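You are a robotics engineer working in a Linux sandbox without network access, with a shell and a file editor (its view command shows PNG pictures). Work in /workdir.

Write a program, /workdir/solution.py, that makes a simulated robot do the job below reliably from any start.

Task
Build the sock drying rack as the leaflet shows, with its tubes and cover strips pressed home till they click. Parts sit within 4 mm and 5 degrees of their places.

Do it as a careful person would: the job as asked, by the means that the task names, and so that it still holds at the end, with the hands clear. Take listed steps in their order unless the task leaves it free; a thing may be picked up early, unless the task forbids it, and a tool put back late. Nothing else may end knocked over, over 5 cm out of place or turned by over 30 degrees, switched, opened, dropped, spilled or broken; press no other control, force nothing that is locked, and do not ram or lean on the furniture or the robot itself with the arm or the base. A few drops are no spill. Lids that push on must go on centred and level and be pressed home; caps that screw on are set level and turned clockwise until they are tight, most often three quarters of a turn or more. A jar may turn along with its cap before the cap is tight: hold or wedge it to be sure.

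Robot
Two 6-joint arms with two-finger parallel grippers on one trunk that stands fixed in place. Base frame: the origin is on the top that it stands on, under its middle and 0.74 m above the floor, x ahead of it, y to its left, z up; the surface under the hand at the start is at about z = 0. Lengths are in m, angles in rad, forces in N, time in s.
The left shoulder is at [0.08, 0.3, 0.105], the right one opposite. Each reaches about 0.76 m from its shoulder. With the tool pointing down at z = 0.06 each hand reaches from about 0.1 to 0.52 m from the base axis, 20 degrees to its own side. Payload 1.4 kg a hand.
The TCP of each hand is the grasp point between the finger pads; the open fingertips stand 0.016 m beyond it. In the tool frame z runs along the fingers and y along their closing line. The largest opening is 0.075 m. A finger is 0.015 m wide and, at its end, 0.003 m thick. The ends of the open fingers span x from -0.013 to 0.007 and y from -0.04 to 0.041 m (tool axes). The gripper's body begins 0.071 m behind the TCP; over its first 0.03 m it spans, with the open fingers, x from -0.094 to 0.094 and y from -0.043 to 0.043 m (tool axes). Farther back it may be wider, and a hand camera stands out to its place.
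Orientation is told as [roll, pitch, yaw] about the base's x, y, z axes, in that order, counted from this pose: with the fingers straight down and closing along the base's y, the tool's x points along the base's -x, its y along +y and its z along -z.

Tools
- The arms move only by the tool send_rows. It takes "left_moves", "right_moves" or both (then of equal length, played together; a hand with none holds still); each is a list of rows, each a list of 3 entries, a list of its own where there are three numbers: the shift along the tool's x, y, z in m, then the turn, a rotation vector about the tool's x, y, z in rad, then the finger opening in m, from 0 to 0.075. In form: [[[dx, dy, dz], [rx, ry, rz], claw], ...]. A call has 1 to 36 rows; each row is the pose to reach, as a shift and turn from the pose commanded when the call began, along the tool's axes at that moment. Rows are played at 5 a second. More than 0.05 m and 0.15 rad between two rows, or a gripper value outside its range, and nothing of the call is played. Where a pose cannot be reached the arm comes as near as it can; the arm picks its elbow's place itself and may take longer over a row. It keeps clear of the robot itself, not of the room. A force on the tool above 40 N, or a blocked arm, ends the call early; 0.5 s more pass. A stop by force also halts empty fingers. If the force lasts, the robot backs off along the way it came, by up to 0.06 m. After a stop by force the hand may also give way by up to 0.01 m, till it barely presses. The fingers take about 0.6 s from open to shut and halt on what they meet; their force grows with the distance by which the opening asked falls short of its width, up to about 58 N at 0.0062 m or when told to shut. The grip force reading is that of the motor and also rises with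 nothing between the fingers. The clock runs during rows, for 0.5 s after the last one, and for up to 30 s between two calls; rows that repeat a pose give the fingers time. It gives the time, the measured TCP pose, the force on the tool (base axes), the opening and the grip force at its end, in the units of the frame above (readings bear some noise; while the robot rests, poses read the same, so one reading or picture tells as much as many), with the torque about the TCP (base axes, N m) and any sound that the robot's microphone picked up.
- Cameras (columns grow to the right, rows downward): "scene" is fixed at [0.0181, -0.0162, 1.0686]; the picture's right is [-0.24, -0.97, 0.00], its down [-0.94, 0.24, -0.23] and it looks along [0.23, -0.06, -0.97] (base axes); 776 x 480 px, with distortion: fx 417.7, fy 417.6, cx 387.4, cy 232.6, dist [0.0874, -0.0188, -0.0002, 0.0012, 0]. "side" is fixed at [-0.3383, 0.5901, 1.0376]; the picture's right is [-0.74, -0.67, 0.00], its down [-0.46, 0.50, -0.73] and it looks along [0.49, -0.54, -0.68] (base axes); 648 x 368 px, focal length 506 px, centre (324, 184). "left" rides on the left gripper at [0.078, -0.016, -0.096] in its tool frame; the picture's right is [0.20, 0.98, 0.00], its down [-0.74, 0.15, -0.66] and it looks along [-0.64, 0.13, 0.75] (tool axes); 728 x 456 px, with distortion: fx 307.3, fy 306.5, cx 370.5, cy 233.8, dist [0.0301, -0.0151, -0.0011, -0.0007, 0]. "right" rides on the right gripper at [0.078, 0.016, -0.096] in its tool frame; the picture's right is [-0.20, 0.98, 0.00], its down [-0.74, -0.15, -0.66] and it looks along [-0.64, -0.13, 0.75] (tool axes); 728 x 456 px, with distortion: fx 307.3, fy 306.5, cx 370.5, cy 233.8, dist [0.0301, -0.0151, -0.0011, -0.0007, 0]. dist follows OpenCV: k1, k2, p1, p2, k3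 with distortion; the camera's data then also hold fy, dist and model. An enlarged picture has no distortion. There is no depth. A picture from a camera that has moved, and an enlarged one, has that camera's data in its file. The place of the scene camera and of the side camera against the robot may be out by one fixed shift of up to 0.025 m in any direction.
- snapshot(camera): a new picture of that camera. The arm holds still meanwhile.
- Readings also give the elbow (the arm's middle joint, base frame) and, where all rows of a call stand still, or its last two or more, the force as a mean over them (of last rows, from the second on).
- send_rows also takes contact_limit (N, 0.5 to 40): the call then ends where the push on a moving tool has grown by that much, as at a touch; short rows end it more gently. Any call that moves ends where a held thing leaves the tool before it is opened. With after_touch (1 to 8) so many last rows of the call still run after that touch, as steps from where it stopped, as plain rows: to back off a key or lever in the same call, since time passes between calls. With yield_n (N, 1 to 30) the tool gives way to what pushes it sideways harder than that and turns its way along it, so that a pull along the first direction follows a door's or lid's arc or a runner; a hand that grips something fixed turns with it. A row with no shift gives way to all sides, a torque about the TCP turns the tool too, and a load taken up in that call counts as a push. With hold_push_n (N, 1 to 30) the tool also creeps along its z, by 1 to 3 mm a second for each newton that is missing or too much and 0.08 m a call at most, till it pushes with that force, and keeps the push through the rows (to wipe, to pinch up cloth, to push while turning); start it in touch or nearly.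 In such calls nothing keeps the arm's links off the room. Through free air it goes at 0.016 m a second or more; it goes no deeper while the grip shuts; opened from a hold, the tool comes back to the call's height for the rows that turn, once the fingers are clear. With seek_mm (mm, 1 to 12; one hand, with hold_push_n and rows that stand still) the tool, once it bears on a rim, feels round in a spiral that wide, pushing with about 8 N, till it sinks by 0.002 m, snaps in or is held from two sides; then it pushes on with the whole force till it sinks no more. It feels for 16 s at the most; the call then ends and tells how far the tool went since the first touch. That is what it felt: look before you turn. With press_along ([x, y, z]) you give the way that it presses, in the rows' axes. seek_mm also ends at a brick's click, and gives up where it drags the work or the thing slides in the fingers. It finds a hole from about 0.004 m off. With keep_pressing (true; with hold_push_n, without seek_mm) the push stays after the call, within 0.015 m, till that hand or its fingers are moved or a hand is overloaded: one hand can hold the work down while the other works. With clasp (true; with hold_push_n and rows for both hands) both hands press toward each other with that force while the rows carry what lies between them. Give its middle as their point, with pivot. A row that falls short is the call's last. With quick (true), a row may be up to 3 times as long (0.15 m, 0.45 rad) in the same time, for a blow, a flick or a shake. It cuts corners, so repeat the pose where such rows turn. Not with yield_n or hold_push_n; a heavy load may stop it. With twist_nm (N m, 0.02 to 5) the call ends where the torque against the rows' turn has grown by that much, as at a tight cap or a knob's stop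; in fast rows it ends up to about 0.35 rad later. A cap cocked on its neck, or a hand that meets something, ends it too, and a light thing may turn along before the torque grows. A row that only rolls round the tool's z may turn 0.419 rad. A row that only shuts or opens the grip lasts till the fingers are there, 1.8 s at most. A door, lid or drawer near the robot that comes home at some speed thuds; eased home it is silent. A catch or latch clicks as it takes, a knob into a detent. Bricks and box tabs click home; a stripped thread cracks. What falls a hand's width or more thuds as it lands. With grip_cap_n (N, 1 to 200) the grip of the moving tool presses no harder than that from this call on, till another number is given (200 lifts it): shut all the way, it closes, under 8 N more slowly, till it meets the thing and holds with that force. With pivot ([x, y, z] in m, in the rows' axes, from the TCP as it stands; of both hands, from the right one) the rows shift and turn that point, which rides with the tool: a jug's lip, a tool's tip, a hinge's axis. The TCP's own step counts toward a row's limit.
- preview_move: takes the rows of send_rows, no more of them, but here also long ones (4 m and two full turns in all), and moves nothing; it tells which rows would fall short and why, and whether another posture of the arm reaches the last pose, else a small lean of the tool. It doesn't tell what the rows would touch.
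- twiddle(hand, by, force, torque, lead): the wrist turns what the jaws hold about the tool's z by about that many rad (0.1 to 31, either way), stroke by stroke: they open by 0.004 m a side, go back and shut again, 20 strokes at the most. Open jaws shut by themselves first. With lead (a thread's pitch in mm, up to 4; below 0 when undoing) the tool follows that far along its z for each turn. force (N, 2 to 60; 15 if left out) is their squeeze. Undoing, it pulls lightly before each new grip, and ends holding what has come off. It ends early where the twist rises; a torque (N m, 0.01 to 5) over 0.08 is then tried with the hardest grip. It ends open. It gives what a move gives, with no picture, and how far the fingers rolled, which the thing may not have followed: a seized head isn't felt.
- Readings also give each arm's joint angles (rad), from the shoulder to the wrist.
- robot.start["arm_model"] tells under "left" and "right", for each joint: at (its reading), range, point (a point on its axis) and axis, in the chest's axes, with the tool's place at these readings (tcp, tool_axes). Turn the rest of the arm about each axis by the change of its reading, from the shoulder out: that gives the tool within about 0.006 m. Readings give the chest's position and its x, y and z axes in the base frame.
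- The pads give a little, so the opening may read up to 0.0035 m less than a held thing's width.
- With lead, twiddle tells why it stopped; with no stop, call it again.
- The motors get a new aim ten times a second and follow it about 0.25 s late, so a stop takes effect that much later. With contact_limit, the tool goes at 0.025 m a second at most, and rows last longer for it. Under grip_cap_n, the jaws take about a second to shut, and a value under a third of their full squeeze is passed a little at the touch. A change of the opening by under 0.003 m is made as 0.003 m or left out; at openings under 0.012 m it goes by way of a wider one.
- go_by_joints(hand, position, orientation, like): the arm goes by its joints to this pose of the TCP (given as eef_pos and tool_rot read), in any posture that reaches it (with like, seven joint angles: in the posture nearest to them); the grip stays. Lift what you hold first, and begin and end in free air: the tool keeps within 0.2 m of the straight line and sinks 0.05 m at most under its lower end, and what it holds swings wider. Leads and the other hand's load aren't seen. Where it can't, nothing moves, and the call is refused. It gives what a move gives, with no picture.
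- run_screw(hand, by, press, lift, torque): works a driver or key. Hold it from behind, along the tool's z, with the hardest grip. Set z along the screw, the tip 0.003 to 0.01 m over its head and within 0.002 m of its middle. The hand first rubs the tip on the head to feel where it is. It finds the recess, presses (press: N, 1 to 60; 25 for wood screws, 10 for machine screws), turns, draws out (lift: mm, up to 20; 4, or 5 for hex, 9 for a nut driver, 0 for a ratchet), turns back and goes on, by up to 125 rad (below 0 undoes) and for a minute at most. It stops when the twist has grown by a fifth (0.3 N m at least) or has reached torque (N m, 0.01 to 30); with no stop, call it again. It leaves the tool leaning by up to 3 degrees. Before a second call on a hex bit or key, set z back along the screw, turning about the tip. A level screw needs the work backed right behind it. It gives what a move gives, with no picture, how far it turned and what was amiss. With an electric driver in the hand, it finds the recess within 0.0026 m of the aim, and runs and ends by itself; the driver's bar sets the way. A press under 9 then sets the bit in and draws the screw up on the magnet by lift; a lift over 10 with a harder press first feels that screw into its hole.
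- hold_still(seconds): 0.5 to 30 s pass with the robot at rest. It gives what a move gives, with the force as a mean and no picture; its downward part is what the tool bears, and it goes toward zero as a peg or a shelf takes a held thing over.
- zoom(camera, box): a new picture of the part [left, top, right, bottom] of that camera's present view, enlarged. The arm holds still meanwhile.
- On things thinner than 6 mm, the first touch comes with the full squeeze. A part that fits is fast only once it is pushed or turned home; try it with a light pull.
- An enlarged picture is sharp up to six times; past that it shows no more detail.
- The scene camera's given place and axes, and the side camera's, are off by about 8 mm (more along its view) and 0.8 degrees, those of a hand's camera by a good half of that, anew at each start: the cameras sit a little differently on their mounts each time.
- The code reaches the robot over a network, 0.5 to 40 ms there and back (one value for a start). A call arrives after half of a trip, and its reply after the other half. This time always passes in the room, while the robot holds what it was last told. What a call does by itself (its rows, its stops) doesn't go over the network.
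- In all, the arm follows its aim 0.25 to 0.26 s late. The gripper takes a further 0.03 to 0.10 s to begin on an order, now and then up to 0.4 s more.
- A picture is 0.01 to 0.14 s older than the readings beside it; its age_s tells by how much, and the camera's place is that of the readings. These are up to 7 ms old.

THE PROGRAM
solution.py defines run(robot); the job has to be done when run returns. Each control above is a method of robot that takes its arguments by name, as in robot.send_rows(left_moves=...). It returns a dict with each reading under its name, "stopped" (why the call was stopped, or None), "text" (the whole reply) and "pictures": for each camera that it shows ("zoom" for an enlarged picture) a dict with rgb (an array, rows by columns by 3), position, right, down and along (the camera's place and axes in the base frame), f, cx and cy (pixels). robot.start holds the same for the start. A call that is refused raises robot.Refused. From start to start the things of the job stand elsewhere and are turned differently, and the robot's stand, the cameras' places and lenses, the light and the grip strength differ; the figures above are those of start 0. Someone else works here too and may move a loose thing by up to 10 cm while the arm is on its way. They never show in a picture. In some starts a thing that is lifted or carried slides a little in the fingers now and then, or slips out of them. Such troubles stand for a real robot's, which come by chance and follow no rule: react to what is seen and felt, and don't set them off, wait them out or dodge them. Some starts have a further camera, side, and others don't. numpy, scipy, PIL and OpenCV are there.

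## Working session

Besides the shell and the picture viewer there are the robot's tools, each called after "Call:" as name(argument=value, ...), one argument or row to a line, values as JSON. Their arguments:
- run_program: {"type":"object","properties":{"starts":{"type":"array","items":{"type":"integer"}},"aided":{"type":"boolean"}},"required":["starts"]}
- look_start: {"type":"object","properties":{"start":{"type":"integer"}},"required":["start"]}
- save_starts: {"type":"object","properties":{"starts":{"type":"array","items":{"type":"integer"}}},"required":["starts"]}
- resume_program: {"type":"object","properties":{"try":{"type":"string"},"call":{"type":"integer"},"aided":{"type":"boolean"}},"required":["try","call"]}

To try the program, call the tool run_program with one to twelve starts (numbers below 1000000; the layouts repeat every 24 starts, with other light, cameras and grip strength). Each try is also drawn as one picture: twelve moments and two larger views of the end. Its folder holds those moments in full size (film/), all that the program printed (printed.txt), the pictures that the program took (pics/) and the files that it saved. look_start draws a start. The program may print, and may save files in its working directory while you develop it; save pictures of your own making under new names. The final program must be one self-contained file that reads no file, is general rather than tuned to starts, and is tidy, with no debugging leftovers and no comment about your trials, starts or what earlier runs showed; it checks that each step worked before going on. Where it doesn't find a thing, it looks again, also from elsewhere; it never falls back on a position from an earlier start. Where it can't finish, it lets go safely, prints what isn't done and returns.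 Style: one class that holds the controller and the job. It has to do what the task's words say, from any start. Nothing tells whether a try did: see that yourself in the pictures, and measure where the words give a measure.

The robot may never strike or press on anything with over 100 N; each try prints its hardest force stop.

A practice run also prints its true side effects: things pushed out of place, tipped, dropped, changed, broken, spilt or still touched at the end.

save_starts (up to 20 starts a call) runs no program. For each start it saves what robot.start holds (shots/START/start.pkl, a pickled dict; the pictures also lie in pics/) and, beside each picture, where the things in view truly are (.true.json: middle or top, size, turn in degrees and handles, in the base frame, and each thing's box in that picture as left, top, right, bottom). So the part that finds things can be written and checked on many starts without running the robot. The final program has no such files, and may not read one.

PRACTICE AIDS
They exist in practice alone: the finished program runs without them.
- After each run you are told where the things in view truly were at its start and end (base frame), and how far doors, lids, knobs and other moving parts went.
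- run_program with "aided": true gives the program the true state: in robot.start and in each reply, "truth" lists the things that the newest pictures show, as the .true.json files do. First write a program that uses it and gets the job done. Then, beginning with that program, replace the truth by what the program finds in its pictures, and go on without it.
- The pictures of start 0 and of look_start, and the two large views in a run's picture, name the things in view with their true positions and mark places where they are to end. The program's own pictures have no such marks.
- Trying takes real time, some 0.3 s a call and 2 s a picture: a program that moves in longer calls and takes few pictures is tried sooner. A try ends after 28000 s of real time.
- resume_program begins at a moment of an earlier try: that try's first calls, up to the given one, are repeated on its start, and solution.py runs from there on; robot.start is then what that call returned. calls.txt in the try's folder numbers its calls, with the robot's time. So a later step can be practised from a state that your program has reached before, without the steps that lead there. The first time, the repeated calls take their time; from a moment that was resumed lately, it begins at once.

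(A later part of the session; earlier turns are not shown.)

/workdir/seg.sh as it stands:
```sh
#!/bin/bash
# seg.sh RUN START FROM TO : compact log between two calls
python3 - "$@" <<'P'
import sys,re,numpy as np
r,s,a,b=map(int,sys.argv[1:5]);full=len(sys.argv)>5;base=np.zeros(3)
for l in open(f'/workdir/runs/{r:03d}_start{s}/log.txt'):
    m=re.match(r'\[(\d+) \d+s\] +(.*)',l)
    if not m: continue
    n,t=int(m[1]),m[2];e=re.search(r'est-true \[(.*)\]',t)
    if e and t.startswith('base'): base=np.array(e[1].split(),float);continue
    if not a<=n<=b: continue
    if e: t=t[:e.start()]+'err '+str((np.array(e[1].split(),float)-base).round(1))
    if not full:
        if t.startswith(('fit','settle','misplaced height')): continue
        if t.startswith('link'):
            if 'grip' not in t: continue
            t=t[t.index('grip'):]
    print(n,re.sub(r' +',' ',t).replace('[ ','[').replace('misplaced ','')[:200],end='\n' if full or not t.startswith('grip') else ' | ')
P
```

Call:
run_program(
  starts=[301,303,305,307,309,311,313,315,317,319,321,323],
  aided=true,
)

```text
start 301: the program ran to its end; ended at 1369 s after 686 calls; force stops 0; side effects: none; picture: runs/025_start301/film.png
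truly, at the start (base frame, m): rack base middle [0.309, 0.238, 0.017], turned 6.0 degrees; notched rail middle [0.326, -0.129, 0.024], turned 1.0 degrees; notched rail middle [0.112, -0.01, 0.024], turned -173.0 degrees; drying rod middle [0.257, 0.573, 0.023], turned -106.0 degrees; drying rod middle [0.29, 0.564, 0.023], turned -106.0 degrees; drying rod middle [0.323, 0.554, 0.023], turned -106.0 degrees; drying rod middle [0.356, 0.545, 0.023], turned -106.0 degrees; drying rod middle [0.388, 0.536, 0.023], turned -106.0 degrees; drying rod middle [0.421, 0.527, 0.023], turned -106.0 degrees; upright tube middle [0.467, 0.033, 0.085], turned -89.0 degrees; upright tube middle [0.468, -0.027, 0.085], turned -89.0 degrees; upright tube middle [0.469, -0.087, 0.085], turned -89.0 degrees; upright tube middle [0.471, -0.147, 0.085], turned -89.0 degrees; cover strip middle [0.193, -0.076, 0.005], turned -8.0 degrees; cover strip middle [0.626, -0.063, 0.005], turned -177.0 degrees; rod rest middle [0.34, 0.55, 0.013], turned -106.0 degrees
truly, at the end (base frame, m): rack base middle [0.309, 0.238, 0.017], turned 6.0 degrees; notched rail middle [0.42, 0.251, 0.174], turned 6.0 degrees; notched rail middle [0.198, 0.226, 0.174], turned -174.0 degrees; drying rod middle [0.301, 0.323, 0.183], turned -174.0 degrees; drying rod middle [0.309, 0.256, 0.183], turned -174.0 degrees; drying rod middle [0.304, 0.289, 0.183], turned -174.0 degrees; drying rod middle [0.316, 0.188, 0.183], turned -174.0 degrees; drying rod middle [0.321, 0.154, 0.183], turned -174.0 degrees; drying rod middle [0.313, 0.222, 0.183], turned -174.0 degrees; upright tube middle [0.429, 0.175, 0.086], turned -78.0 degrees; upright tube middle [0.412, 0.326, 0.086], turned -124.0 degrees; upright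 tube middle [0.19, 0.302, 0.086], turned 4.0 degrees; upright tube middle [0.206, 0.151, 0.086], turned -162.0 degrees; cover strip middle [0.42, 0.251, 0.194], turned 6.0 degrees; cover strip middle [0.198, 0.226, 0.194], turned -174.0 degrees
the fingers missed the strip
the strip is no longer where it was
real 1481 cpu 119 {'send_rows': (395, 1096), 'snapshotscene': (21, 16), 'zoomscene': (117, 82), 'snapshotleft': (69, 49), 'snapshotright': (23, 17), 'zoomright': (52, 32), 'zoomleft': (8, 4), 'go_by_joints': (1, 1)}

start 303: the program ran to its end; ended at 1370 s after 704 calls; force stops 0; side effects: none; picture: runs/025_start303/film.png
truly, at the start (base frame, m): rack base middle [0.319, -0.31, 0.017], turned -80.0 degrees; notched rail middle [0.043, -0.546, 0.024], turned 26.0 degrees; notched rail middle [0.343, -0.722, 0.024], turned -173.0 degrees; drying rod middle [0.143, 0.021, 0.023], turned -84.0 degrees; drying rod middle [0.177, 0.025, 0.023], turned -84.0 degrees; drying rod middle [0.211, 0.028, 0.023], turned -84.0 degrees; drying rod middle [0.244, 0.032, 0.023], turned -84.0 degrees; drying rod middle [0.278, 0.036, 0.023], turned -84.0 degrees; drying rod middle [0.312, 0.039, 0.023], turned -84.0 degrees; upright tube middle [0.43, -0.559, 0.085], turned -91.0 degrees; upright tube middle [0.429, -0.619, 0.085], turned -91.0 degrees; upright tube middle [0.428, -0.679, 0.085], turned -91.0 degrees; upright tube middle [0.427, -0.739, 0.085], turned -91.0 degrees; cover strip middle [0.159, -0.667, 0.005], turned -2.0 degrees; cover strip middle [0.25, -0.647, 0.005], turned -20.0 degrees; small hanger middle [0.397, 0.375, 0.005], turned -90.0 degrees
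truly, at the end (base frame, m): rack base middle [0.319, -0.31, 0.017], turned -80.0 degrees; notched rail middle [0.337, -0.421, 0.174], turned 100.0 degrees; notched rail middle [0.299, -0.2, 0.174], turned -80.0 degrees; drying rod middle [0.267, -0.319, 0.183], turned 100.0 degrees; drying rod middle [0.301, -0.313, 0.183], turned 100.0 degrees; drying rod middle [0.402, -0.294, 0.183], turned -80.0 degrees; drying rod middle [0.335, -0.307, 0.183], turned -80.0 degrees; drying rod middle [0.369, -0.302, 0.183], turned 100.0 degrees; drying rod middle [0.234, -0.326, 0.183], turned 100.0 degrees; upright tube middle [0.375, -0.187, 0.086], turned 86.0 degrees; upright tube middle [0.225, -0.213, 0.086], turned -23.0 degrees; upright tube middle [0.263, -0.433, 0.086], turned -164.0 degrees; upright tube middle [0.413, -0.408, 0.086], turned -104.0 degrees; cover strip middle [0.299, -0.2, 0.194], turned 100.0 degrees; cover strip middle [0.337, -0.421, 0.194], turned 100.0 degrees
real 1490 cpu 115 {'send_rows': (405, 1114), 'snapshotscene': (18, 13), 'zoomscene': (113, 72), 'snapshotleft': (5, 4), 'snapshotright': (92, 65), 'zoomleft': (71, 44)}

start 305: the program ran to its end; ended at 1411 s after 700 calls; force stops 0; side effects: none; picture: runs/025_start305/film.png
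truly, at the start (base frame, m): rack base middle [0.405, -0.004, 0.017], turned -89.0 degrees; notched rail middle [0.325, -0.43, 0.024], turned -177.0 degrees; notched rail middle [0.394, -0.33, 0.024], turned 9.0 degrees; drying rod middle [0.308, 0.307, 0.023], turned -77.0 degrees; drying rod middle [0.341, 0.315, 0.023], turned -77.0 degrees; drying rod middle [0.374, 0.322, 0.023], turned -77.0 degrees; drying rod middle [0.407, 0.33, 0.023], turned -77.0 degrees; drying rod middle [0.44, 0.337, 0.023], turned -77.0 degrees; drying rod middle [0.473, 0.345, 0.023], turned -77.0 degrees; upright tube middle [0.488, -0.258, 0.085], turned -92.0 degrees; upright tube middle [0.485, -0.318, 0.085], turned -92.0 degrees; upright tube middle [0.483, -0.378, 0.085], turned -92.0 degrees; upright tube middle [0.48, -0.438, 0.085], turned -92.0 degrees; cover strip middle [0.161, -0.18, 0.005], turned -168.0 degrees; cover strip middle [0.251, -0.289, 0.005], turned 7.0 degrees; rod rest middle [0.391, 0.326, 0.013], turned -77.0 degrees
truly, at the end (base frame, m): rack base middle [0.405, -0.004, 0.017], turned -89.0 degrees; notched rail middle [0.404, 0.108, 0.174], turned -89.0 degrees; notched rail middle [0.408, -0.115, 0.174], turned 91.0 degrees; drying rod middle [0.423, -0.005, 0.183], turned 91.0 degrees; drying rod middle [0.355, -0.005, 0.183], turned -89.0 degrees; drying rod middle [0.457, -0.003, 0.183], turned -89.0 degrees; drying rod middle [0.322, -0.007, 0.183], turned -89.0 degrees; drying rod middle [0.491, -0.002, 0.183], turned -89.0 degrees; drying rod middle [0.389, -0.003, 0.183], turned -89.0 degrees; upright tube middle [0.484, -0.114, 0.086], turned -4.0 degrees; upright tube middle [0.332, -0.117, 0.086], turned 8.0 degrees; upright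 tube middle [0.479, 0.11, 0.086], turned 31.0 degrees; upright tube middle [0.327, 0.107, 0.086], turned 2.0 degrees; cover strip middle [0.408, -0.115, 0.194], turned 92.0 degrees; cover strip middle [0.404, 0.108, 0.194], turned 91.0 degrees
real 1554 cpu 132 {'send_rows': (392, 1147), 'snapshotscene': (18, 13), 'zoomscene': (116, 76), 'snapshotleft': (49, 36), 'snapshotright': (51, 39), 'zoomleft': (38, 25), 'zoomright': (36, 24)}

start 307: the program ran to its end; ended at 1362 s after 679 calls; force stops 0; side effects: none; picture: runs/025_start307/film.png
truly, at the start (base frame, m): rack base middle [0.319, -0.243, 0.017], turned 179.0 degrees; notched rail middle [0.32, -0.477, 0.024], turned 160.0 degrees; notched rail middle [0.4, -0.57, 0.024], turned 0.0 degrees; drying rod middle [0.161, 0.048, 0.023], turned -66.0 degrees; drying rod middle [0.192, 0.062, 0.023], turned -66.0 degrees; drying rod middle [0.223, 0.076, 0.023], turned -66.0 degrees; drying rod middle [0.254, 0.089, 0.023], turned -66.0 degrees; drying rod middle [0.285, 0.103, 0.023], turned -66.0 degrees; drying rod middle [0.316, 0.117, 0.023], turned -66.0 degrees; upright tube middle [0.468, -0.471, 0.085], turned -84.0 degrees; upright tube middle [0.475, -0.53, 0.085], turned -84.0 degrees; upright tube middle [0.481, -0.59, 0.085], turned -84.0 degrees; upright tube middle [0.488, -0.65, 0.085], turned -84.0 degrees; cover strip middle [0.203, -0.485, 0.005], turned -16.0 degrees; cover strip middle [0.109, -0.493, 0.005], turned 169.0 degrees; small hanger middle [0.447, 0.425, 0.005], turned -90.0 degrees
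truly, at the end (base frame, m): rack base middle [0.319, -0.243, 0.017], turned 179.0 degrees; notched rail middle [0.431, -0.246, 0.174], turned -2.0 degrees; notched rail middle [0.207, -0.241, 0.174], turned 179.0 degrees; drying rod middle [0.316, -0.329, 0.183], turned 179.0 degrees; drying rod middle [0.318, -0.261, 0.183], turned 179.0 degrees; drying rod middle [0.319, -0.158, 0.183], turned -1.0 degrees; drying rod middle [0.318, -0.294, 0.183], turned 179.0 degrees; drying rod middle [0.32, -0.193, 0.183], turned 179.0 degrees; drying rod middle [0.319, -0.227, 0.183], turned -1.0 degrees; upright tube middle [0.205, -0.317, 0.086], turned -26.0 degrees; upright tube middle [0.433, -0.17, 0.086], turned -121.0 degrees; upright tube middle [0.209, -0.165, 0.086], turned -50.0 degrees; upright tube middle [0.429, -0.322, 0.086], turned -36.0 degrees; cover strip middle [0.431, -0.246, 0.194], turned -1.0 degrees; cover strip middle [0.207, -0.241, 0.194], turned -1.0 degrees
real 1435 cpu 118 {'send_rows': (392, 1082), 'snapshotscene': (18, 13), 'zoomscene': (109, 67), 'snapshotleft': (24, 17), 'snapshotright': (69, 47), 'zoomleft': (51, 30), 'zoomright': (16, 8)}

start 309: the program ran to its end; ended at 1336 s after 675 calls; force stops 0; side effects: none; picture: runs/025_start309/film.png
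truly, at the start (base frame, m): rack base middle [0.353, 0.172, 0.017], turned 2.0 degrees; notched rail middle [0.565, -0.106, 0.024], turned -11.0 degrees; notched rail middle [0.325, -0.118, 0.024], turned -1.0 degrees; drying rod middle [0.241, 0.59, 0.023], turned -115.0 degrees; drying rod middle [0.272, 0.575, 0.023], turned -115.0 degrees; drying rod middle [0.303, 0.561, 0.023], turned -115.0 degrees; drying rod middle [0.333, 0.547, 0.023], turned -115.0 degrees; drying rod middle [0.364, 0.532, 0.023], turned -115.0 degrees; drying rod middle [0.395, 0.518, 0.023], turned -115.0 degrees; upright tube middle [0.412, -0.006, 0.085], turned -90.0 degrees; upright tube middle [0.412, -0.066, 0.085], turned -90.0 degrees; upright tube middle [0.412, -0.126, 0.085], turned -90.0 degrees; upright tube middle [0.413, -0.186, 0.085], turned -90.0 degrees; cover strip middle [0.088, 0.002, 0.005], turned 179.0 degrees; cover strip middle [0.27, -0.109, 0.005], turned 2.0 degrees; tube holder middle [0.412, -0.096, 0.016], turned -90.0 degrees
truly, at the end (base frame, m): rack base middle [0.353, 0.172, 0.017], turned 2.0 degrees; notched rail middle [0.24, 0.167, 0.174], turned 2.0 degrees; notched rail middle [0.464, 0.176, 0.174], turned 2.0 degrees; drying rod middle [0.354, 0.155, 0.183], turned -178.0 degrees; drying rod middle [0.353, 0.189, 0.183], turned -178.0 degrees; drying rod middle [0.35, 0.223, 0.183], turned -178.0 degrees; drying rod middle [0.356, 0.121, 0.183], turned -178.0 degrees; drying rod middle [0.347, 0.257, 0.183], turned -178.0 degrees; drying rod middle [0.358, 0.087, 0.183], turned -178.0 degrees; upright tube middle [0.468, 0.1, 0.086], turned 63.0 degrees; upright tube middle [0.461, 0.252, 0.086], turned -34.0 degrees; upright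 tube middle [0.238, 0.243, 0.086], turned -108.0 degrees; upright tube middle [0.244, 0.091, 0.086], turned -59.0 degrees; cover strip middle [0.24, 0.167, 0.194], turned -178.0 degrees; cover strip middle [0.464, 0.176, 0.194], turned 3.0 degrees
real 1461 cpu 119 {'send_rows': (390, 1079), 'snapshotscene': (18, 14), 'zoomscene': (109, 75), 'snapshotleft': (76, 58), 'snapshotright': (16, 13), 'zoomleft': (9, 6), 'zoomright': (57, 41)}

start 311: the program ran to its end; ended at 1570 s after 763 calls; force stops 1, the hardest at 40 N; side effects: none; picture: runs/025_start311/film.png
truly, at the start (base frame, m): rack base middle [0.319, 0.019, 0.017], turned -102.0 degrees; notched rail middle [0.59, -0.381, 0.024], turned -23.0 degrees; notched rail middle [0.134, 0.036, 0.024], turned -176.0 degrees; drying rod middle [0.195, 0.413, 0.023], turned -111.0 degrees; drying rod middle [0.227, 0.401, 0.023], turned -111.0 degrees; drying rod middle [0.259, 0.389, 0.023], turned -111.0 degrees; drying rod middle [0.291, 0.377, 0.023], turned -111.0 degrees; drying rod middle [0.322, 0.364, 0.023], turned -111.0 degrees; drying rod middle [0.354, 0.352, 0.023], turned -111.0 degrees; upright tube middle [0.443, -0.2, 0.085], turned -93.0 degrees; upright tube middle [0.44, -0.26, 0.085], turned -93.0 degrees; upright tube middle [0.437, -0.32, 0.085], turned -93.0 degrees; upright tube middle [0.434, -0.38, 0.085], turned -93.0 degrees; cover strip middle [0.161, -0.23, 0.005], turned 0.0 degrees; cover strip middle [0.312, -0.257, 0.005], turned 149.0 degrees; tube holder middle [0.438, -0.29, 0.016], turned -93.0 degrees
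truly, at the end (base frame, m): rack base middle [0.319, 0.019, 0.017], turned -102.0 degrees; notched rail middle [0.296, -0.091, 0.174], turned -102.0 degrees; notched rail middle [0.342, 0.129, 0.174], turned -102.0 degrees; drying rod middle [0.236, 0.034, 0.183], turned 78.0 degrees; drying rod middle [0.302, 0.021, 0.183], turned 78.0 degrees; drying rod middle [0.268, 0.029, 0.183], turned 78.0 degrees; drying rod middle [0.335, 0.014, 0.183], turned 78.0 degrees; drying rod middle [0.368, 0.008, 0.183], turned 78.0 degrees; drying rod middle [0.402, 0.002, 0.183], turned 78.0 degrees; upright tube middle [0.371, -0.106, 0.086], turned 6.0 degrees; upright tube middle [0.222, -0.075, 0.086], turned 30.0 degrees; upright tube middle [0.267, 0.144, 0.086], turned 97.0 degrees; upright tube middle [0.416, 0.114, 0.086], turned -42.0 degrees; cover strip middle [0.342, 0.129, 0.194], turned 78.0 degrees; cover strip middle [0.296, -0.091, 0.194], turned 78.0 degrees
stopped in row 4 (right hand): the force on the tool passed its limit at 40 N (the readings are from after the stop); the commanded pose is now the measured one
real 1782 cpu 156 {'send_rows': (439, 1299), 'snapshotscene': (19, 19), 'zoomscene': (121, 102), 'snapshotleft': (58, 47), 'snapshotright': (46, 41), 'zoomleft': (34, 25), 'go_by_joints': (1, 1), 'hold_still': (1, 2), 'zoomright': (44, 32)}

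start 313: the program ran to its end; ended at 1371 s after 687 calls; force stops 0; side effects: none; picture: runs/025_start313/film.png
truly, at the start (base frame, m): rack base middle [0.359, 0.235, 0.017], turned -174.0 degrees; notched rail middle [0.314, -0.102, 0.024], turned 0.0 degrees; notched rail middle [0.368, -0.07, 0.024], turned -5.0 degrees; drying rod middle [0.143, 0.588, 0.023], turned -101.0 degrees; drying rod middle [0.176, 0.581, 0.023], turned -101.0 degrees; drying rod middle [0.21, 0.575, 0.023], turned -101.0 degrees; drying rod middle [0.243, 0.568, 0.023], turned -101.0 degrees; drying rod middle [0.277, 0.562, 0.023], turned -101.0 degrees; drying rod middle [0.31, 0.556, 0.023], turned -101.0 degrees; upright tube middle [0.49, 0.038, 0.085], turned -95.0 degrees; upright tube middle [0.485, -0.022, 0.085], turned -95.0 degrees; upright tube middle [0.48, -0.082, 0.085], turned -95.0 degrees; upright tube middle [0.474, -0.142, 0.085], turned -95.0 degrees; cover strip middle [0.137, -0.057, 0.005], turned 29.0 degrees; cover strip middle [0.254, -0.008, 0.005], turned 9.0 degrees; leaflet middle [0.66, 0.201, 0.133], turned -94.0 degrees
truly, at the end (base frame, m): rack base middle [0.359, 0.235, 0.017], turned -174.0 degrees; notched rail middle [0.47, 0.247, 0.174], turned 6.0 degrees; notched rail middle [0.248, 0.222, 0.174], turned 6.0 degrees; drying rod middle [0.358, 0.251, 0.183], turned -174.0 degrees; drying rod middle [0.353, 0.285, 0.183], turned -174.0 degrees; drying rod middle [0.36, 0.217, 0.183], turned -174.0 degrees; drying rod middle [0.362, 0.183, 0.183], turned -174.0 degrees; drying rod middle [0.349, 0.319, 0.183], turned -174.0 degrees; drying rod middle [0.366, 0.15, 0.183], turned -174.0 degrees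; upright tube middle [0.239, 0.298, 0.086], turned -84.0 degrees; upright tube middle [0.478, 0.171, 0.086], turned -40.0 degrees; upright tube middle [0.462, 0.322, 0.086], turned -102.0 degrees; upright tube middle [0.256, 0.147, 0.086], turned -153.0 degrees; cover strip middle [0.248, 0.222, 0.194], turned 6.0 degrees; cover strip middle [0.47, 0.247, 0.194], turned 6.0 degrees
real 1494 cpu 115 {'send_rows': (391, 1117), 'snapshotscene': (18, 13), 'zoomscene': (112, 74), 'snapshotleft': (86, 65), 'snapshotright': (10, 8), 'zoomright': (66, 40), 'zoomleft': (4, 2)}

start 315: the program ran to its end; ended at 1319 s after 670 calls; force stops 0; side effects: none; picture: runs/025_start315/film.png
truly, at the start (base frame, m): rack base middle [0.25, -0.168, 0.017], turned -78.0 degrees; notched rail middle [0.349, -0.5, 0.024], turned 4.0 degrees; notched rail middle [0.4, -0.47, 0.024], turned 0.0 degrees; drying rod middle [0.255, 0.163, 0.023], turned -81.0 degrees; drying rod middle [0.289, 0.168, 0.023], turned -81.0 degrees; drying rod middle [0.322, 0.174, 0.023], turned -81.0 degrees; drying rod middle [0.356, 0.179, 0.023], turned -81.0 degrees; drying rod middle [0.389, 0.185, 0.023], turned -81.0 degrees; drying rod middle [0.423, 0.19, 0.023], turned -81.0 degrees; upright tube middle [0.487, -0.368, 0.085], turned -99.0 degrees; upright tube middle [0.484, -0.427, 0.085], turned -93.0 degrees; upright tube middle [0.482, -0.487, 0.085], turned -93.0 degrees; upright tube middle [0.479, -0.547, 0.085], turned -93.0 degrees; cover strip middle [0.145, -0.523, 0.005], turned -56.0 degrees; cover strip middle [0.291, -0.45, 0.005], turned 4.0 degrees; rod rest middle [0.34, 0.177, 0.013], turned -81.0 degrees
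truly, at the end (base frame, m): rack base middle [0.251, -0.169, 0.017], turned -78.0 degrees; notched rail middle [0.227, -0.059, 0.174], turned 102.0 degrees; notched rail middle [0.276, -0.278, 0.174], turned 102.0 degrees; drying rod middle [0.334, -0.152, 0.183], turned -77.0 degrees; drying rod middle [0.268, -0.167, 0.183], turned -78.0 degrees; drying rod middle [0.302, -0.16, 0.183], turned -78.0 degrees; drying rod middle [0.201, -0.179, 0.183], turned -77.0 degrees; drying rod middle [0.168, -0.186, 0.183], turned -78.0 degrees; drying rod middle [0.235, -0.173, 0.183], turned -78.0 degrees; upright tube middle [0.2, -0.294, 0.086], turned -72.0 degrees; upright tube middle [0.349, -0.262, 0.086], turned -156.0 degrees; upright tube middle [0.302, -0.043, 0.086], turned 3.0 degrees; upright tube middle [0.153, -0.076, 0.086], turned -78.0 degrees; cover strip middle [0.227, -0.059, 0.194], turned 102.0 degrees; cover strip middle [0.276, -0.278, 0.194], turned 102.0 degrees
real 1471 cpu 126 {'send_rows': (390, 1052), 'snapshotscene': (18, 16), 'zoomscene': (113, 83), 'snapshotleft': (27, 35), 'snapshotright': (70, 51), 'zoomleft': (52, 35)}

start 317: the program ran to its end; ended at 1340 s after 665 calls; force stops 0; side effects: none; picture: runs/025_start317/film.png
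truly, at the start (base frame, m): rack base middle [0.28, -0.192, 0.017], turned -102.0 degrees; notched rail middle [0.446, -0.163, 0.024], turned 0.0 degrees; notched rail middle [0.355, -0.505, 0.024], turned -180.0 degrees; drying rod middle [0.213, 0.182, 0.023], turned -110.0 degrees; drying rod middle [0.245, 0.171, 0.023], turned -110.0 degrees; drying rod middle [0.277, 0.16, 0.023], turned -110.0 degrees; drying rod middle [0.31, 0.148, 0.023], turned -110.0 degrees; drying rod middle [0.342, 0.137, 0.023], turned -110.0 degrees; drying rod middle [0.374, 0.126, 0.023], turned -110.0 degrees; upright tube middle [0.488, -0.384, 0.085], turned -95.0 degrees; upright tube middle [0.483, -0.444, 0.085], turned -95.0 degrees; upright tube middle [0.478, -0.504, 0.085], turned -95.0 degrees; upright tube middle [0.473, -0.563, 0.085], turned -95.0 degrees; cover strip middle [0.133, -0.495, 0.005], turned -167.0 degrees; cover strip middle [0.254, -0.474, 0.005], turned -4.0 degrees; rod rest middle [0.294, 0.154, 0.013], turned -110.0 degrees
truly, at the end (base frame, m): rack base middle [0.28, -0.192, 0.017], turned -102.0 degrees; notched rail middle [0.257, -0.302, 0.174], turned 78.0 degrees; notched rail middle [0.303, -0.083, 0.174], turned -102.0 degrees; drying rod middle [0.197, -0.174, 0.183], turned -102.0 degrees; drying rod middle [0.363, -0.211, 0.183], turned -102.0 degrees; drying rod middle [0.23, -0.183, 0.183], turned -102.0 degrees; drying rod middle [0.264, -0.189, 0.183], turned 78.0 degrees; drying rod middle [0.33, -0.204, 0.183], turned -102.0 degrees; drying rod middle [0.297, -0.196, 0.183], turned 78.0 degrees; upright tube middle [0.183, -0.287, 0.086], turned -113.0 degrees; upright tube middle [0.228, -0.067, 0.086], turned -110.0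 degrees; upright tube middle [0.332, -0.317, 0.086], turned -47.0 degrees; upright tube middle [0.377, -0.098, 0.086], turned -9.0 degrees; cover strip middle [0.303, -0.083, 0.194], turned 78.0 degrees; cover strip middle [0.257, -0.302, 0.194], turned 78.0 degrees
real 1432 cpu 117 {'send_rows': (393, 1049), 'snapshotscene': (18, 15), 'zoomscene': (104, 76), 'snapshotleft': (17, 15), 'snapshotright': (71, 55), 'zoomleft': (52, 36), 'zoomright': (10, 7)}

start 319: the program ran to its end; ended at 1416 s after 714 calls; force stops 0; side effects: none; picture: runs/025_start319/film.png
truly, at the start (base frame, m): rack base middle [0.345, -0.034, 0.017], turned -90.0 degrees; notched rail middle [0.452, -0.489, 0.024], turned -88.0 degrees; notched rail middle [0.413, -0.302, 0.024], turned -1.0 degrees; drying rod middle [0.302, 0.312, 0.023], turned -111.0 degrees; drying rod middle [0.334, 0.3, 0.023], turned -111.0 degrees; drying rod middle [0.366, 0.288, 0.023], turned -111.0 degrees; drying rod middle [0.398, 0.276, 0.023], turned -111.0 degrees; drying rod middle [0.429, 0.264, 0.023], turned -111.0 degrees; drying rod middle [0.461, 0.252, 0.023], turned -111.0 degrees; upright tube middle [0.48, -0.243, 0.085], turned -92.0 degrees; upright tube middle [0.479, -0.302, 0.085], turned -91.0 degrees; upright tube middle [0.478, -0.362, 0.085], turned -91.0 degrees; upright tube middle [0.477, -0.422, 0.085], turned -91.0 degrees; cover strip middle [0.12, -0.042, 0.005], turned 179.0 degrees; cover strip middle [0.278, -0.326, 0.005], turned -10.0 degrees; rod rest middle [0.382, 0.282, 0.013], turned -111.0 degrees
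truly, at the end (base frame, m): rack base middle [0.345, -0.035, 0.017], turned -90.0 degrees; notched rail middle [0.346, 0.078, 0.174], turned -90.0 degrees; notched rail middle [0.345, -0.147, 0.174], turned -90.0 degrees; drying rod middle [0.261, -0.035, 0.183], turned 90.0 degrees; drying rod middle [0.295, -0.036, 0.183], turned 90.0 degrees; drying rod middle [0.431, -0.036, 0.183], turned 89.0 degrees; drying rod middle [0.363, -0.037, 0.183], turned -90.0 degrees; drying rod middle [0.397, -0.036, 0.183], turned 90.0 degrees; drying rod middle [0.329, -0.037, 0.183], turned 90.0 degrees; upright tube middle [0.422, 0.077, 0.086], turned -19.0 degrees; upright tube middle [0.27, 0.078, 0.086], turned -163.0 degrees; upright tube middle [0.269, -0.146, 0.086], turned -7.0 degrees; upright tube middle [0.421, -0.147, 0.086], turned 39.0 degrees; cover strip middle [0.346, 0.078, 0.194], turned -90.0 degrees; cover strip middle [0.345, -0.147, 0.194], turned 89.0 degrees
real 1532 cpu 127 {'send_rows': (408, 1119), 'snapshotscene': (19, 14), 'zoomscene': (116, 83), 'snapshotleft': (47, 35), 'snapshotright': (52, 41), 'zoomleft': (38, 26), 'zoomright': (34, 23)}

start 321: the program ran to its end; ended at 1386 s after 709 calls; force stops 0; side effects: none; picture: runs/025_start321/film.png
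truly, at the start (base frame, m): rack base middle [0.236, 0.003, 0.017], turned 168.0 degrees; notched rail middle [0.336, -0.309, 0.024], turned 9.0 degrees; notched rail middle [0.398, -0.286, 0.024], turned 0.0 degrees; drying rod middle [0.252, 0.317, 0.023], turned -59.0 degrees; drying rod middle [0.281, 0.335, 0.023], turned -59.0 degrees; drying rod middle [0.31, 0.352, 0.023], turned -59.0 degrees; drying rod middle [0.339, 0.37, 0.023], turned -59.0 degrees; drying rod middle [0.368, 0.388, 0.023], turned -59.0 degrees; drying rod middle [0.397, 0.405, 0.023], turned -59.0 degrees; upright tube middle [0.465, -0.234, 0.085], turned -96.0 degrees; upright tube middle [0.475, -0.297, 0.085], turned -85.0 degrees; upright tube middle [0.481, -0.357, 0.085], turned -85.0 degrees; upright tube middle [0.486, -0.417, 0.085], turned -85.0 degrees; cover strip middle [0.155, -0.335, 0.005], turned -177.0 degrees; cover strip middle [0.249, -0.258, 0.005], turned -14.0 degrees; rod rest middle [0.325, 0.362, 0.013], turned -59.0 degrees
truly, at the end (base frame, m): rack base middle [0.236, 0.003, 0.017], turned 168.0 degrees; notched rail middle [0.345, -0.021, 0.174], turned 168.0 degrees; notched rail middle [0.126, 0.026, 0.174], turned -12.0 degrees; drying rod middle [0.216, -0.081, 0.183], turned -12.0 degrees; drying rod middle [0.231, -0.014, 0.183], turned -12.0 degrees; drying rod middle [0.245, 0.053, 0.183], turned 168.0 degrees; drying rod middle [0.253, 0.085, 0.183], turned 168.0 degrees; drying rod middle [0.238, 0.019, 0.183], turned -12.0 degrees; drying rod middle [0.223, -0.047, 0.183], turned -12.0 degrees; upright tube middle [0.329, -0.095, 0.086], turned 57.0 degrees; upright tube middle [0.362, 0.053, 0.086], turned 24.0 degrees; upright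 tube middle [0.143, 0.101, 0.086], turned -5.0 degrees; upright tube middle [0.11, -0.048, 0.086], turned 34.0 degrees; cover strip middle [0.126, 0.026, 0.194], turned -12.0 degrees; cover strip middle [0.345, -0.021, 0.194], turned -12.0 degrees
real 1528 cpu 132 {'send_rows': (401, 1112), 'snapshotscene': (18, 13), 'zoomscene': (116, 81), 'snapshotleft': (41, 31), 'snapshotright': (59, 45), 'zoomleft': (44, 27), 'zoomright': (30, 19)}

start 323: the program ran to its end; ended at 1412 s after 699 calls; force stops 0; side effects: none; picture: runs/025_start323/film.png
truly, at the start (base frame, m): rack base middle [0.278, -0.225, 0.017], turned 177.0 degrees; notched rail middle [0.405, -0.771, 0.024], turned 115.0 degrees; notched rail middle [0.303, -0.578, 0.024], turned -4.0 degrees; drying rod middle [0.209, 0.059, 0.023], turned -79.0 degrees; drying rod middle [0.243, 0.065, 0.023], turned -79.0 degrees; drying rod middle [0.276, 0.072, 0.023], turned -79.0 degrees; drying rod middle [0.309, 0.078, 0.023], turned -79.0 degrees; drying rod middle [0.343, 0.085, 0.023], turned -79.0 degrees; drying rod middle [0.376, 0.092, 0.023], turned -79.0 degrees; upright tube middle [0.476, -0.481, 0.085], turned -98.0 degrees; upright tube middle [0.468, -0.54, 0.085], turned -98.0 degrees; upright tube middle [0.46, -0.6, 0.085], turned -98.0 degrees; upright tube middle [0.453, -0.659, 0.085], turned -98.0 degrees; cover strip middle [0.204, -0.575, 0.005], turned 2.0 degrees; cover strip middle [0.099, -0.535, 0.005], turned -146.0 degrees; small hanger middle [0.447, 0.425, 0.005], turned -90.0 degrees
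truly, at the end (base frame, m): rack base middle [0.278, -0.225, 0.017], turned 177.0 degrees; notched rail middle [0.39, -0.23, 0.174], turned 177.0 degrees; notched rail middle [0.167, -0.22, 0.174], turned 177.0 degrees; drying rod middle [0.28, -0.14, 0.183], turned 177.0 degrees; drying rod middle [0.278, -0.174, 0.183], turned 177.0 degrees; drying rod middle [0.28, -0.243, 0.183], turned 177.0 degrees; drying rod middle [0.277, -0.208, 0.183], turned 177.0 degrees; drying rod middle [0.274, -0.276, 0.183], turned 177.0 degrees; drying rod middle [0.273, -0.31, 0.183], turned 177.0 degrees; upright tube middle [0.17, -0.143, 0.086], turned -19.0 degrees; upright tube middle [0.163, -0.295, 0.086], turned -101.0 degrees; upright tube middle [0.394, -0.154, 0.086], turned -15.0 degrees; upright tube middle [0.386, -0.306, 0.086], turned 20.0 degrees; cover strip middle [0.167, -0.22, 0.194], turned 177.0 degrees; cover strip middle [0.39, -0.23, 0.194], turned -3.0 degrees
real 1499 cpu 120 {'send_rows': (409, 1101), 'snapshotscene': (19, 14), 'zoomscene': (110, 79), 'snapshotleft': (7, 6), 'snapshotright': (85, 64), 'zoomleft': (65, 43), 'go_by_joints': (4, 4)}
```

```bash
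cd /workdir; ./brief.sh 25 | cut -c1-700; python3 fin.py 25 | cut -c1-200; cat fin.py
```

```text
025_start301 49:l-tube*. 94:l-tube*. 137:r-tube*. 176:r-tube*. 221:l-rail. 281:l-rail. 324:l-rod. 365:l-rod. 402:l-rod. 440:l-rod. 477:l-rod. 512:l-rod. 556:l-strip. P* 608:r-strip <618 LOSE strip [630.  -87.3   5. ]> <618 the fingers missed the strip > 632:r-strip <637 the strip is no longer where it was > 641:r-strip nw. P*
025_start303 47:r-tube*. 94:r-tube*. 139:r-tube*. 182:r-tube M*. 237:r-rail. 275:r-rail. 319:r-rod. 363:r-rod. 408:r-rod. 448:r-rod. 493:r-rod. 547:r-rod. 586:r-strip. P* 651:r-strip. P*
025_start305 50:r-tube*. 97:r-tube*. 144:r-tube*. 193:r-tube*. 237:r-rail. 283:r-rail. 328:l-rod. 367:l-rod. 411:l-rod. 449:l-rod. 490:l-rod. 526:l-rod. 570:l-strip. P* 638:r-strip. P*
025_start307 51:r-tube*. 94:r-tube*. 138:r-tube*. 182:r-tube*. 226:r-rail. 271:r-rail. 314:l-rod. 358:l-rod. 394:l-rod. 438:r-rod. 486:r-rod. 526:r-rod. 567:r-strip. P* 621:r-strip. P*
025_start309 48:r-tube*. 95:l-tube*. 139:l-tube*. 192:l-tube*. 231:r-rail. 265:l-rail. 313:l-rod. 349:l-rod. 391:l-rod. 432:l-rod. 472:l-rod. 510:l-rod. 548:l-strip. P* 607:l-strip M. P*
025_start311 49:r-tube*. 88:r-tube*. 136:r-tube <158 stopped in row 4 (right hand): the force on the tool passed its limit > M*. 224:r-tube*. 269:l-rail. 313:r-rail. 358:l-rod. 403:l-rod. 446:l-rod. 486:l-rod M. 545:l-rod. 584:l-rod. 628:r-strip. P* 699:l-strip. P*
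025_start313 51:l-tube*. 96:l-tube*. 140:r-tube*. 183:l-tube*. 226:l-rail. 270:l-rail. 307:l-rod. 345:l-rod. 380:l-rod. 419:l-rod. 454:l-rod. 494:l-rod. 535:l-strip M M. P* 636:l-strip. P*
025_start315 48:r-tube*. 95:r-tube*. 142:r-tube*. 186:r-tube*. 237:r-rail. 278:r-rail. 317:r-rod. 363:r-rod. 406:r-rod. 451:l-rod nw. 488:l-rod nw. 519:l-rod nw. 556:r-strip. P* 609:r-strip. P*
025_start317 48:r-tube*. 92:r-tube*. 135:r-tube*. 176:r-tube*. 216:r-rail. 257:r-rail. 300:r-rod. 345:r-rod. 382:l-rod. 418:l-rod. 460:r-rod. 499:r-rod. 540:r-strip. P* 605:r-strip. P*
025_start319 47:r-tube*. 90:r-tube*. 131:r-tube*. 179:r-tube*. 222:r-rail. 268:r-rail. 312:l-rod. 356:l-rod. 391:l-rod. 432:l-rod. 470:l-rod. 512:l-rod. 548:r-rod. 589:r-strip. P* 652:l-strip. P*
025_start321 50:r-tube*. 96:r-tube*. 143:r-tube*. 188:r-tube*. 233:r-rail. 276:r-rail. 317:l-rod. 361:l-rod. 405:l-rod. 441:l-rod. 482:l-rod. 522:l-rod. 566:r-strip. P* 641:r-strip. P*
025_start323 45:r-tube*. 88:r-tube*. 131:r-tube*. 176:r-tube. P* 241:r-rail. 283:r-rail. 327:r-rod. 367:r-rod. 412:r-rod. 451:r-rod. 492:r-rod. 532:r-rod. 573:r-strip. P* 635:r-strip. P*
start301 rods along [-2.5, -2.2, -2.0, -1.6, -1.4, -0.7] z [86, 174, 183, 194]
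start303 rods along [-1.4, -0.6, -0.1, 0.1, 0.2, 1.7] z [86, 174, 183, 194]
start305 rods along [-1.3, -0.5, -0.1, 0.1, 1.3, 1.5] z [86, 174, 183, 194]
start307 rods along [-0.1, 0.1, 0.4, 0.6, 1.1, 1.9] z [86, 174, 183, 194]
start309 rods along [-2.6, -1.0, 0.3, 0.7, 1.0, 1.6] z [86, 174, 183, 194]
start311 rods along [-2.3, -1.6, -1.5, -0.7, -0.6, 0.3] z [86, 174, 183, 194]
start313 rods along [-0.8, 0.4, 0.5, 1.0, 2.6, 2.8] z [86, 174, 183, 194]
start315 rods along [-1.5, -1.2, 0.4, 1.5, 1.8, 2.4] z [86, 174, 183, 194]
start317 rods along [-1.5, -1.5, -1.5, -0.4, -0.4, 0.6] z [86, 174, 183, 194]
start319 rods along [0.4, 0.6, 0.8, 1.2, 1.9, 2.1] z [86, 174, 183, 194]
start321 rods along [0.6, 1.3, 1.4, 1.7, 1.9, 2.2] z [86, 174, 183, 194]
start323 rods along [-2.8, 1.2, 1.7, 1.8, 1.8, 2.3] z [86, 174, 183, 194]
# fin.py RUN : true end errors of the parts against the base (from the last truth that the program saw)
import sys,glob,pickle,os,numpy as np
for d in sorted(glob.glob(f'/workdir/runs/{int(sys.argv[1]):03d}_start*')):
    for n in sorted((int(f[:-4]) for f in os.listdir(d+'/rp')),reverse=True):
        k,a,p,t=pickle.load(open(f'{d}/rp/{n}.pkl','rb'))
        if k=='snapshot' and a['camera']=='scene' and t: break
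    b=[x for x in t if x['name']=='rack base'][0]
    tu=np.array([x['centre'] for x in t if x['name']=='upright tube' and abs(x['centre'][2]-.086)<.002 and np.linalg.norm(np.subtract(x['centre'],b['centre'])[:2])<.14])
    ra=np.array([x['centre'] for x in t if x['name']=='notched rail' and x['centre'][2]>.1]+[x['centre'] for x in t if x['name']=='cover strip' and x['centre'][2]>.1])
    if len(ra)<2: print(d[-8:],'unfinished');continue
    u=np.linalg.svd(ra[:,:2]-ra[:,:2].mean(0))[2][0];c=np.array(b['centre'][:2])
    print(d.split('_')[-1],'rods along',sorted(round(float((x['centre'][:2]-c)@u)*1000,1) for x in t if x['name']=='drying rod' and x['centre'][2]>.1),'z',sorted({round(x['centre'][2]*1000) for x in t if x['name'] in('drying rod','cover strip','notched rail','upright tube')}))
```

```bash
cd /workdir; ./seg.sh 25 301 606 645 | cut -c1-210 | head -50; echo; ./seg.sh 25 311 136 222 | cut -c1-210 | head -70
```

```text
607 base [-0. 0. 0. -1.1 -0.2 -0. ]
608 base [-0.2 -0.2 -0. 0. 0.2 -0.4]
608 strip true [420. 251. 194.] tilt 0 err [0.2 -0.8 0.9]
608 ==== PICK right strip [629.9 -87. 5. ] grasp [-40. 0. 17.5] 45.0
608 turn [0. 0. 141.] q [24. 111. 68. 78. -47. -52.] guard [236.6]
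613 strip true [626. -63. 5.] tilt 0 err [-1.7 -2.7 -0. ]
613 pick strip [0.1 -0.3 -0. 0.1 -0.3 -0. ]
617 glide [-0. 0.6 1.4 4.7 0.7 2.5] F [-4.7, -0.5, 0.0] gap 0.0418
618 !! LOSE strip [630. -87.3 5. ]
618 !! TROUBLE RuntimeError: the fingers missed the strip IN ['assemble', 'advance', 'pick']
620 glide [-3.1 -0.5 -11.8 19.2 -97.2 -1.3] F [-8.5, -1.6, -1.9] gap 0.015
623 base [-0. 0. 0. -1.2 -0. -0. ]
624 base [-0. -0.1 -0. -0. 0.2 -0.1]
626 strip [0. 0. 0. -0. 0. 0.]
626 try strip 0.0 [203.3 205.3 193.5]
627 ALIGN strip strip [-9. 6. 0. 0. -0. -94.2]
627 strip [2.2 18.8 -5.1 0.2 24.8 -296.6]
627 try strip 0.99 [654.2 -81.1 7.5]
628 ALIGN strip strip [-0. 0. 0. 0. 0. 31.4]
628 strip [0.4 1.9 -5.1 -1.5 23.4 -0.5]
628 try strip 0.99 [654.1 -81.2 7.4]
629 strip [-1.1 -0.6 0. 0.9 -1.7 -8.5]
629 try strip 0 [494.3 271. 5.2]
630 ALIGN strip strip [33. 3. 0. 0. 0. 0.]
630 strip [-0. -0.4 -0.2 0.3 -1.2 3.3]
630 try strip 0 [483.5 387.5 5.1]
631 ALIGN strip strip [33. -9. 0. 0. 0. -31.4]
631 strip [1.1 -0.3 -0.7 -121. -12.5 -1.1]
631 try strip 0.43 [554.9 200.3 6.9]
632 strip [1.3 1. 0.1 2.5 -1.1 -2. ]
632 try strip 0 [426.2 228.8 194.1]
632 locate strip True strip true [648. -57. 5.] tilt 0 err [0.5 -2.5 2.5]
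632 strip true [420. 251. 194.] tilt 0 err [0.2 -0.8 0.9]
632 ==== PICK right strip [654.2 -81.1 7.5] grasp [-60. 0. 17.5] 45.0
632 turn [0. 0. 160.5] q [22. 107. 77. 69. -47. -47.] guard [247.1]
637 strip true [648. -57. 5.] tilt 0 err [0.5 -2. -4.7]
637 pick strip [1.3 -0.1 -10.3 -1.4 0.8 -4.1]
637 !! TROUBLE RuntimeError: the strip is no longer where it was IN ['assemble', 'advance', 'pick']
640 base [-0. 0. 0. -1.2 -0. -0. ]
641 base [0. 0.1 -0. 0. 0.2 0.1]
641 strip true [420. 251. 194.] tilt 0 err [0.2 -0.8 0.9]
641 ==== PICK right strip [654.2 -80.6 0.3] grasp [-60. 0. 17.5] 45.0
641 turn [0. 0. 160.5] q [23. 113. 66. 76. -43. -47.] guard [236.2]

136 base [0.1 -0.2 -0. 0.2 0.2 -0.7]
136 tube true [222. -75. 86.] tilt 0 err [0.1 -0.1 0.1]
136 tube true [371. -106. 86.] tilt 0 err [-0.1 -0.1 0. ]
136 ==== PICK right tube [429.8 -392. 85. ] grasp [0. 0. 85.] 33.0
136 turn [0. 0. -84.] q [-27. 8. 194. 54. -17. -24.] guard [170.1]
141 tube true [434. -380. 85.] tilt 0 err [-0.6 -0.8 0.1]
141 pick tube [-0.1 0. 0.2 -0.2 -0.1 0.2]
145 glide [1.9 -0.8 1.9 -3. -14.3 -3.5] F [-3.7, 1.3, 3.2] gap 0.0456
147 glide [0.8 0.1 -4.3 4.6 15. 1.5] F [-2.8, 0.8, -3.4] gap 0.0146
147 ==== PLACE tube [112. 76. 6.] [263.9 132.9 6. ]
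147 turn [0. 0. 36.] q [105. 61. 117. 94. -49. -81.] guard [140.5]
153 watcher True [-24. 255.5 244.5] [-1.9 -0.7 2. 1.5 -0.3 -0.5]
156 grip [-0.3 -0.3 -1. 0.6 27. -7.9] | 156 tube true [271. 141. 157.] tilt 2 err [0.8 0.4 -0.1]
157 STOPPED stopped in row 4 (right hand): the force on the tool passed its limit at 40 N (the readings are from after the stop); the commanded pose is now the measured one
157 TEXT send_rows ['stopped in row 4 (right hand): the force on the tool passed its limit at 40 N (the readings are from after the stop); the commanded pose is now the measured one']
158 !! TROUBLE RuntimeError: stopped in row 4 (right hand): the force on the tool passed its limit at 40 N (the readings are from after the stop); the commanded pose is now the measured one IN ['assemble'
161 glide [0.2 -0.7 3.9 9.6 -5.8 -1. ] F [-5.6, -5.9, -5.1] gap 0.0146
168 base [0. -0. 0. 0.1 0.1 0. ]
169 base [-0.1 -0. -0. 0.2 0.2 -0. ]
169 tube true [222. -75. 86.] tilt 0 err [-0.2 -0.2 0.1]
169 tube true [371. -106. 86.] tilt 0 err [-0.4 -0.2 0. ]
169 ==== PLACE tube [112. -76. 6.] [412.6 102. 5.9]
169 turn [0. 0. -24.] q [86. 68. 110. 71. -6. -3.] guard [226.]
173 watcher True [169.5 240. 200.3] [0.2 -0.2 2.2 1.1 0.8 -0.1]
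176 grip [-0.9 -0.1 -0. 0.3 11.7 -5.2] | 176 tube true [419. 108. 155.] tilt 2 err [-0.5 -0.9 -0.7]
180 grip [-0.8 -0.2 -0.7 0.4 23.5 -6.3] | 180 tube true [414. 111. 120.] tilt 2 err [-0.2 -0.2 -0.8]
180 line_up tube [-3.9 -3.5 33.2 -2.8 -2.7 33.2]
184 grip [-0.4 -0.1 -0.2 0.3 28.5 -6.5] | 184 tube true [416. 114. 118.] tilt 1 err [-0.3 -0.4 -0.7]
184 line_up tube [-1.3 -0.5 31.4 -0.7 0.1 31.4]
188 grip [3.1 -0.2 -0.7 0.5 25.4 -7.3] | 188 ALIGN grip tube [19. 0. -0. 0. 0. -0.]
188 grip [-3.7 -0. 0.2 0. -1.4 -0.5] | 188 tube true [416. 114. 112.] tilt 1 err [0. -0.5 18.1]
188 line_up tube [-0.9 -0.6 44.1 -0.4 0.1 44.1]
189 glide [1.3 0.4 2.2 -1.3 0.4 0.4] F [5.4, 4.7, 3.0] gap 0.0146
190 glide [-1.5 0.3 18.9 14.8 -14.7 1.5] F [2.6, 1.9, 6.6] gap 0.0146
191 press 6 [-1.7 -0.4 16.4 10.9 -11.5 2.5] F [-0.33, -0.67, 8.5]
194 grip [-0. -0. -0. 0.1 9.2 -1.4] | 194 tube true [415. 113. 87.] tilt 1 err [0.5 -0.2 22.2]
194 !! MISS
195 glide [0. -0.2 12.7 16.5 -13. 0.3] F [-5.7, -6.6, -4.3] gap 0.0146
198 grip [-3.7 -0. -0.1 0.1 21.8 -0.1] | 198 ALIGN grip tube [-19. 0. -0. 0. -0. 0.]
198 grip [-0.2 -0.1 -0.4 0.2 4.9 -1.5] | 198 tube true [415. 113. 135.] tilt 0 err [-0.2 -0.8 1.3]
202 grip [-0.3 -0. -1. 0.1 11.6 -1.7] | 202 tube true [415. 114. 124.] tilt 0 err [0.5 -0.8 -0.3]
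202 line_up tube [-1.1 -0.6 37.8 -0.8 -0.2 37.8]
206 grip [-0.1 -0. -0.9 0. 7.6 -1.5] | 206 tube true [416. 113. 116.] tilt 0 err [0.4 -0.3 -0.5]
206 line_up tube [-0.5 -0.9 29.5 0. -0.6 29.5]
207 glide [0. 0.9 -3.8 -9.4 9.6 -2.3] F [4.5, 5.3, 1.6] gap 0.0146
208 glide [0.4 0. 1.4 -2.1 5.9 -2.9] F [4.9, 5.0, 2.6] gap 0.0146
209 press 6 [-1.1 -0.5 -1.3 -5.2 8.4 -1. ] F [0.37, 0.3, 4.23]
212 grip [-0. -0. -0.4 0. -0.5 -3.3] | 212 tube true [416. 113. 87.] tilt 1 err [0.4 -0.2 -0.4]
212 insert tube [-0. 0.1 0.7 0.2 -0.3 0.7]
212 inserted
213 press 14 [-2.3 -1.2 -2.9 -7.5 14.5 3.5] F [-3.12, -3.58, 9.61]
214 TEXT send_rows ['heard: snap']
214 press 22 [-2.9 -1.1 -6.5 -13.7 19.5 4.4] F [-1.69, -1.24, 18.19]
218 glide [2.4 3. -0.7 1.1 3.6 0.3] F [3.4, 5.7, 1.7] gap 0.0456
218 ==== PLACED tube [0. 0. 80.]
```

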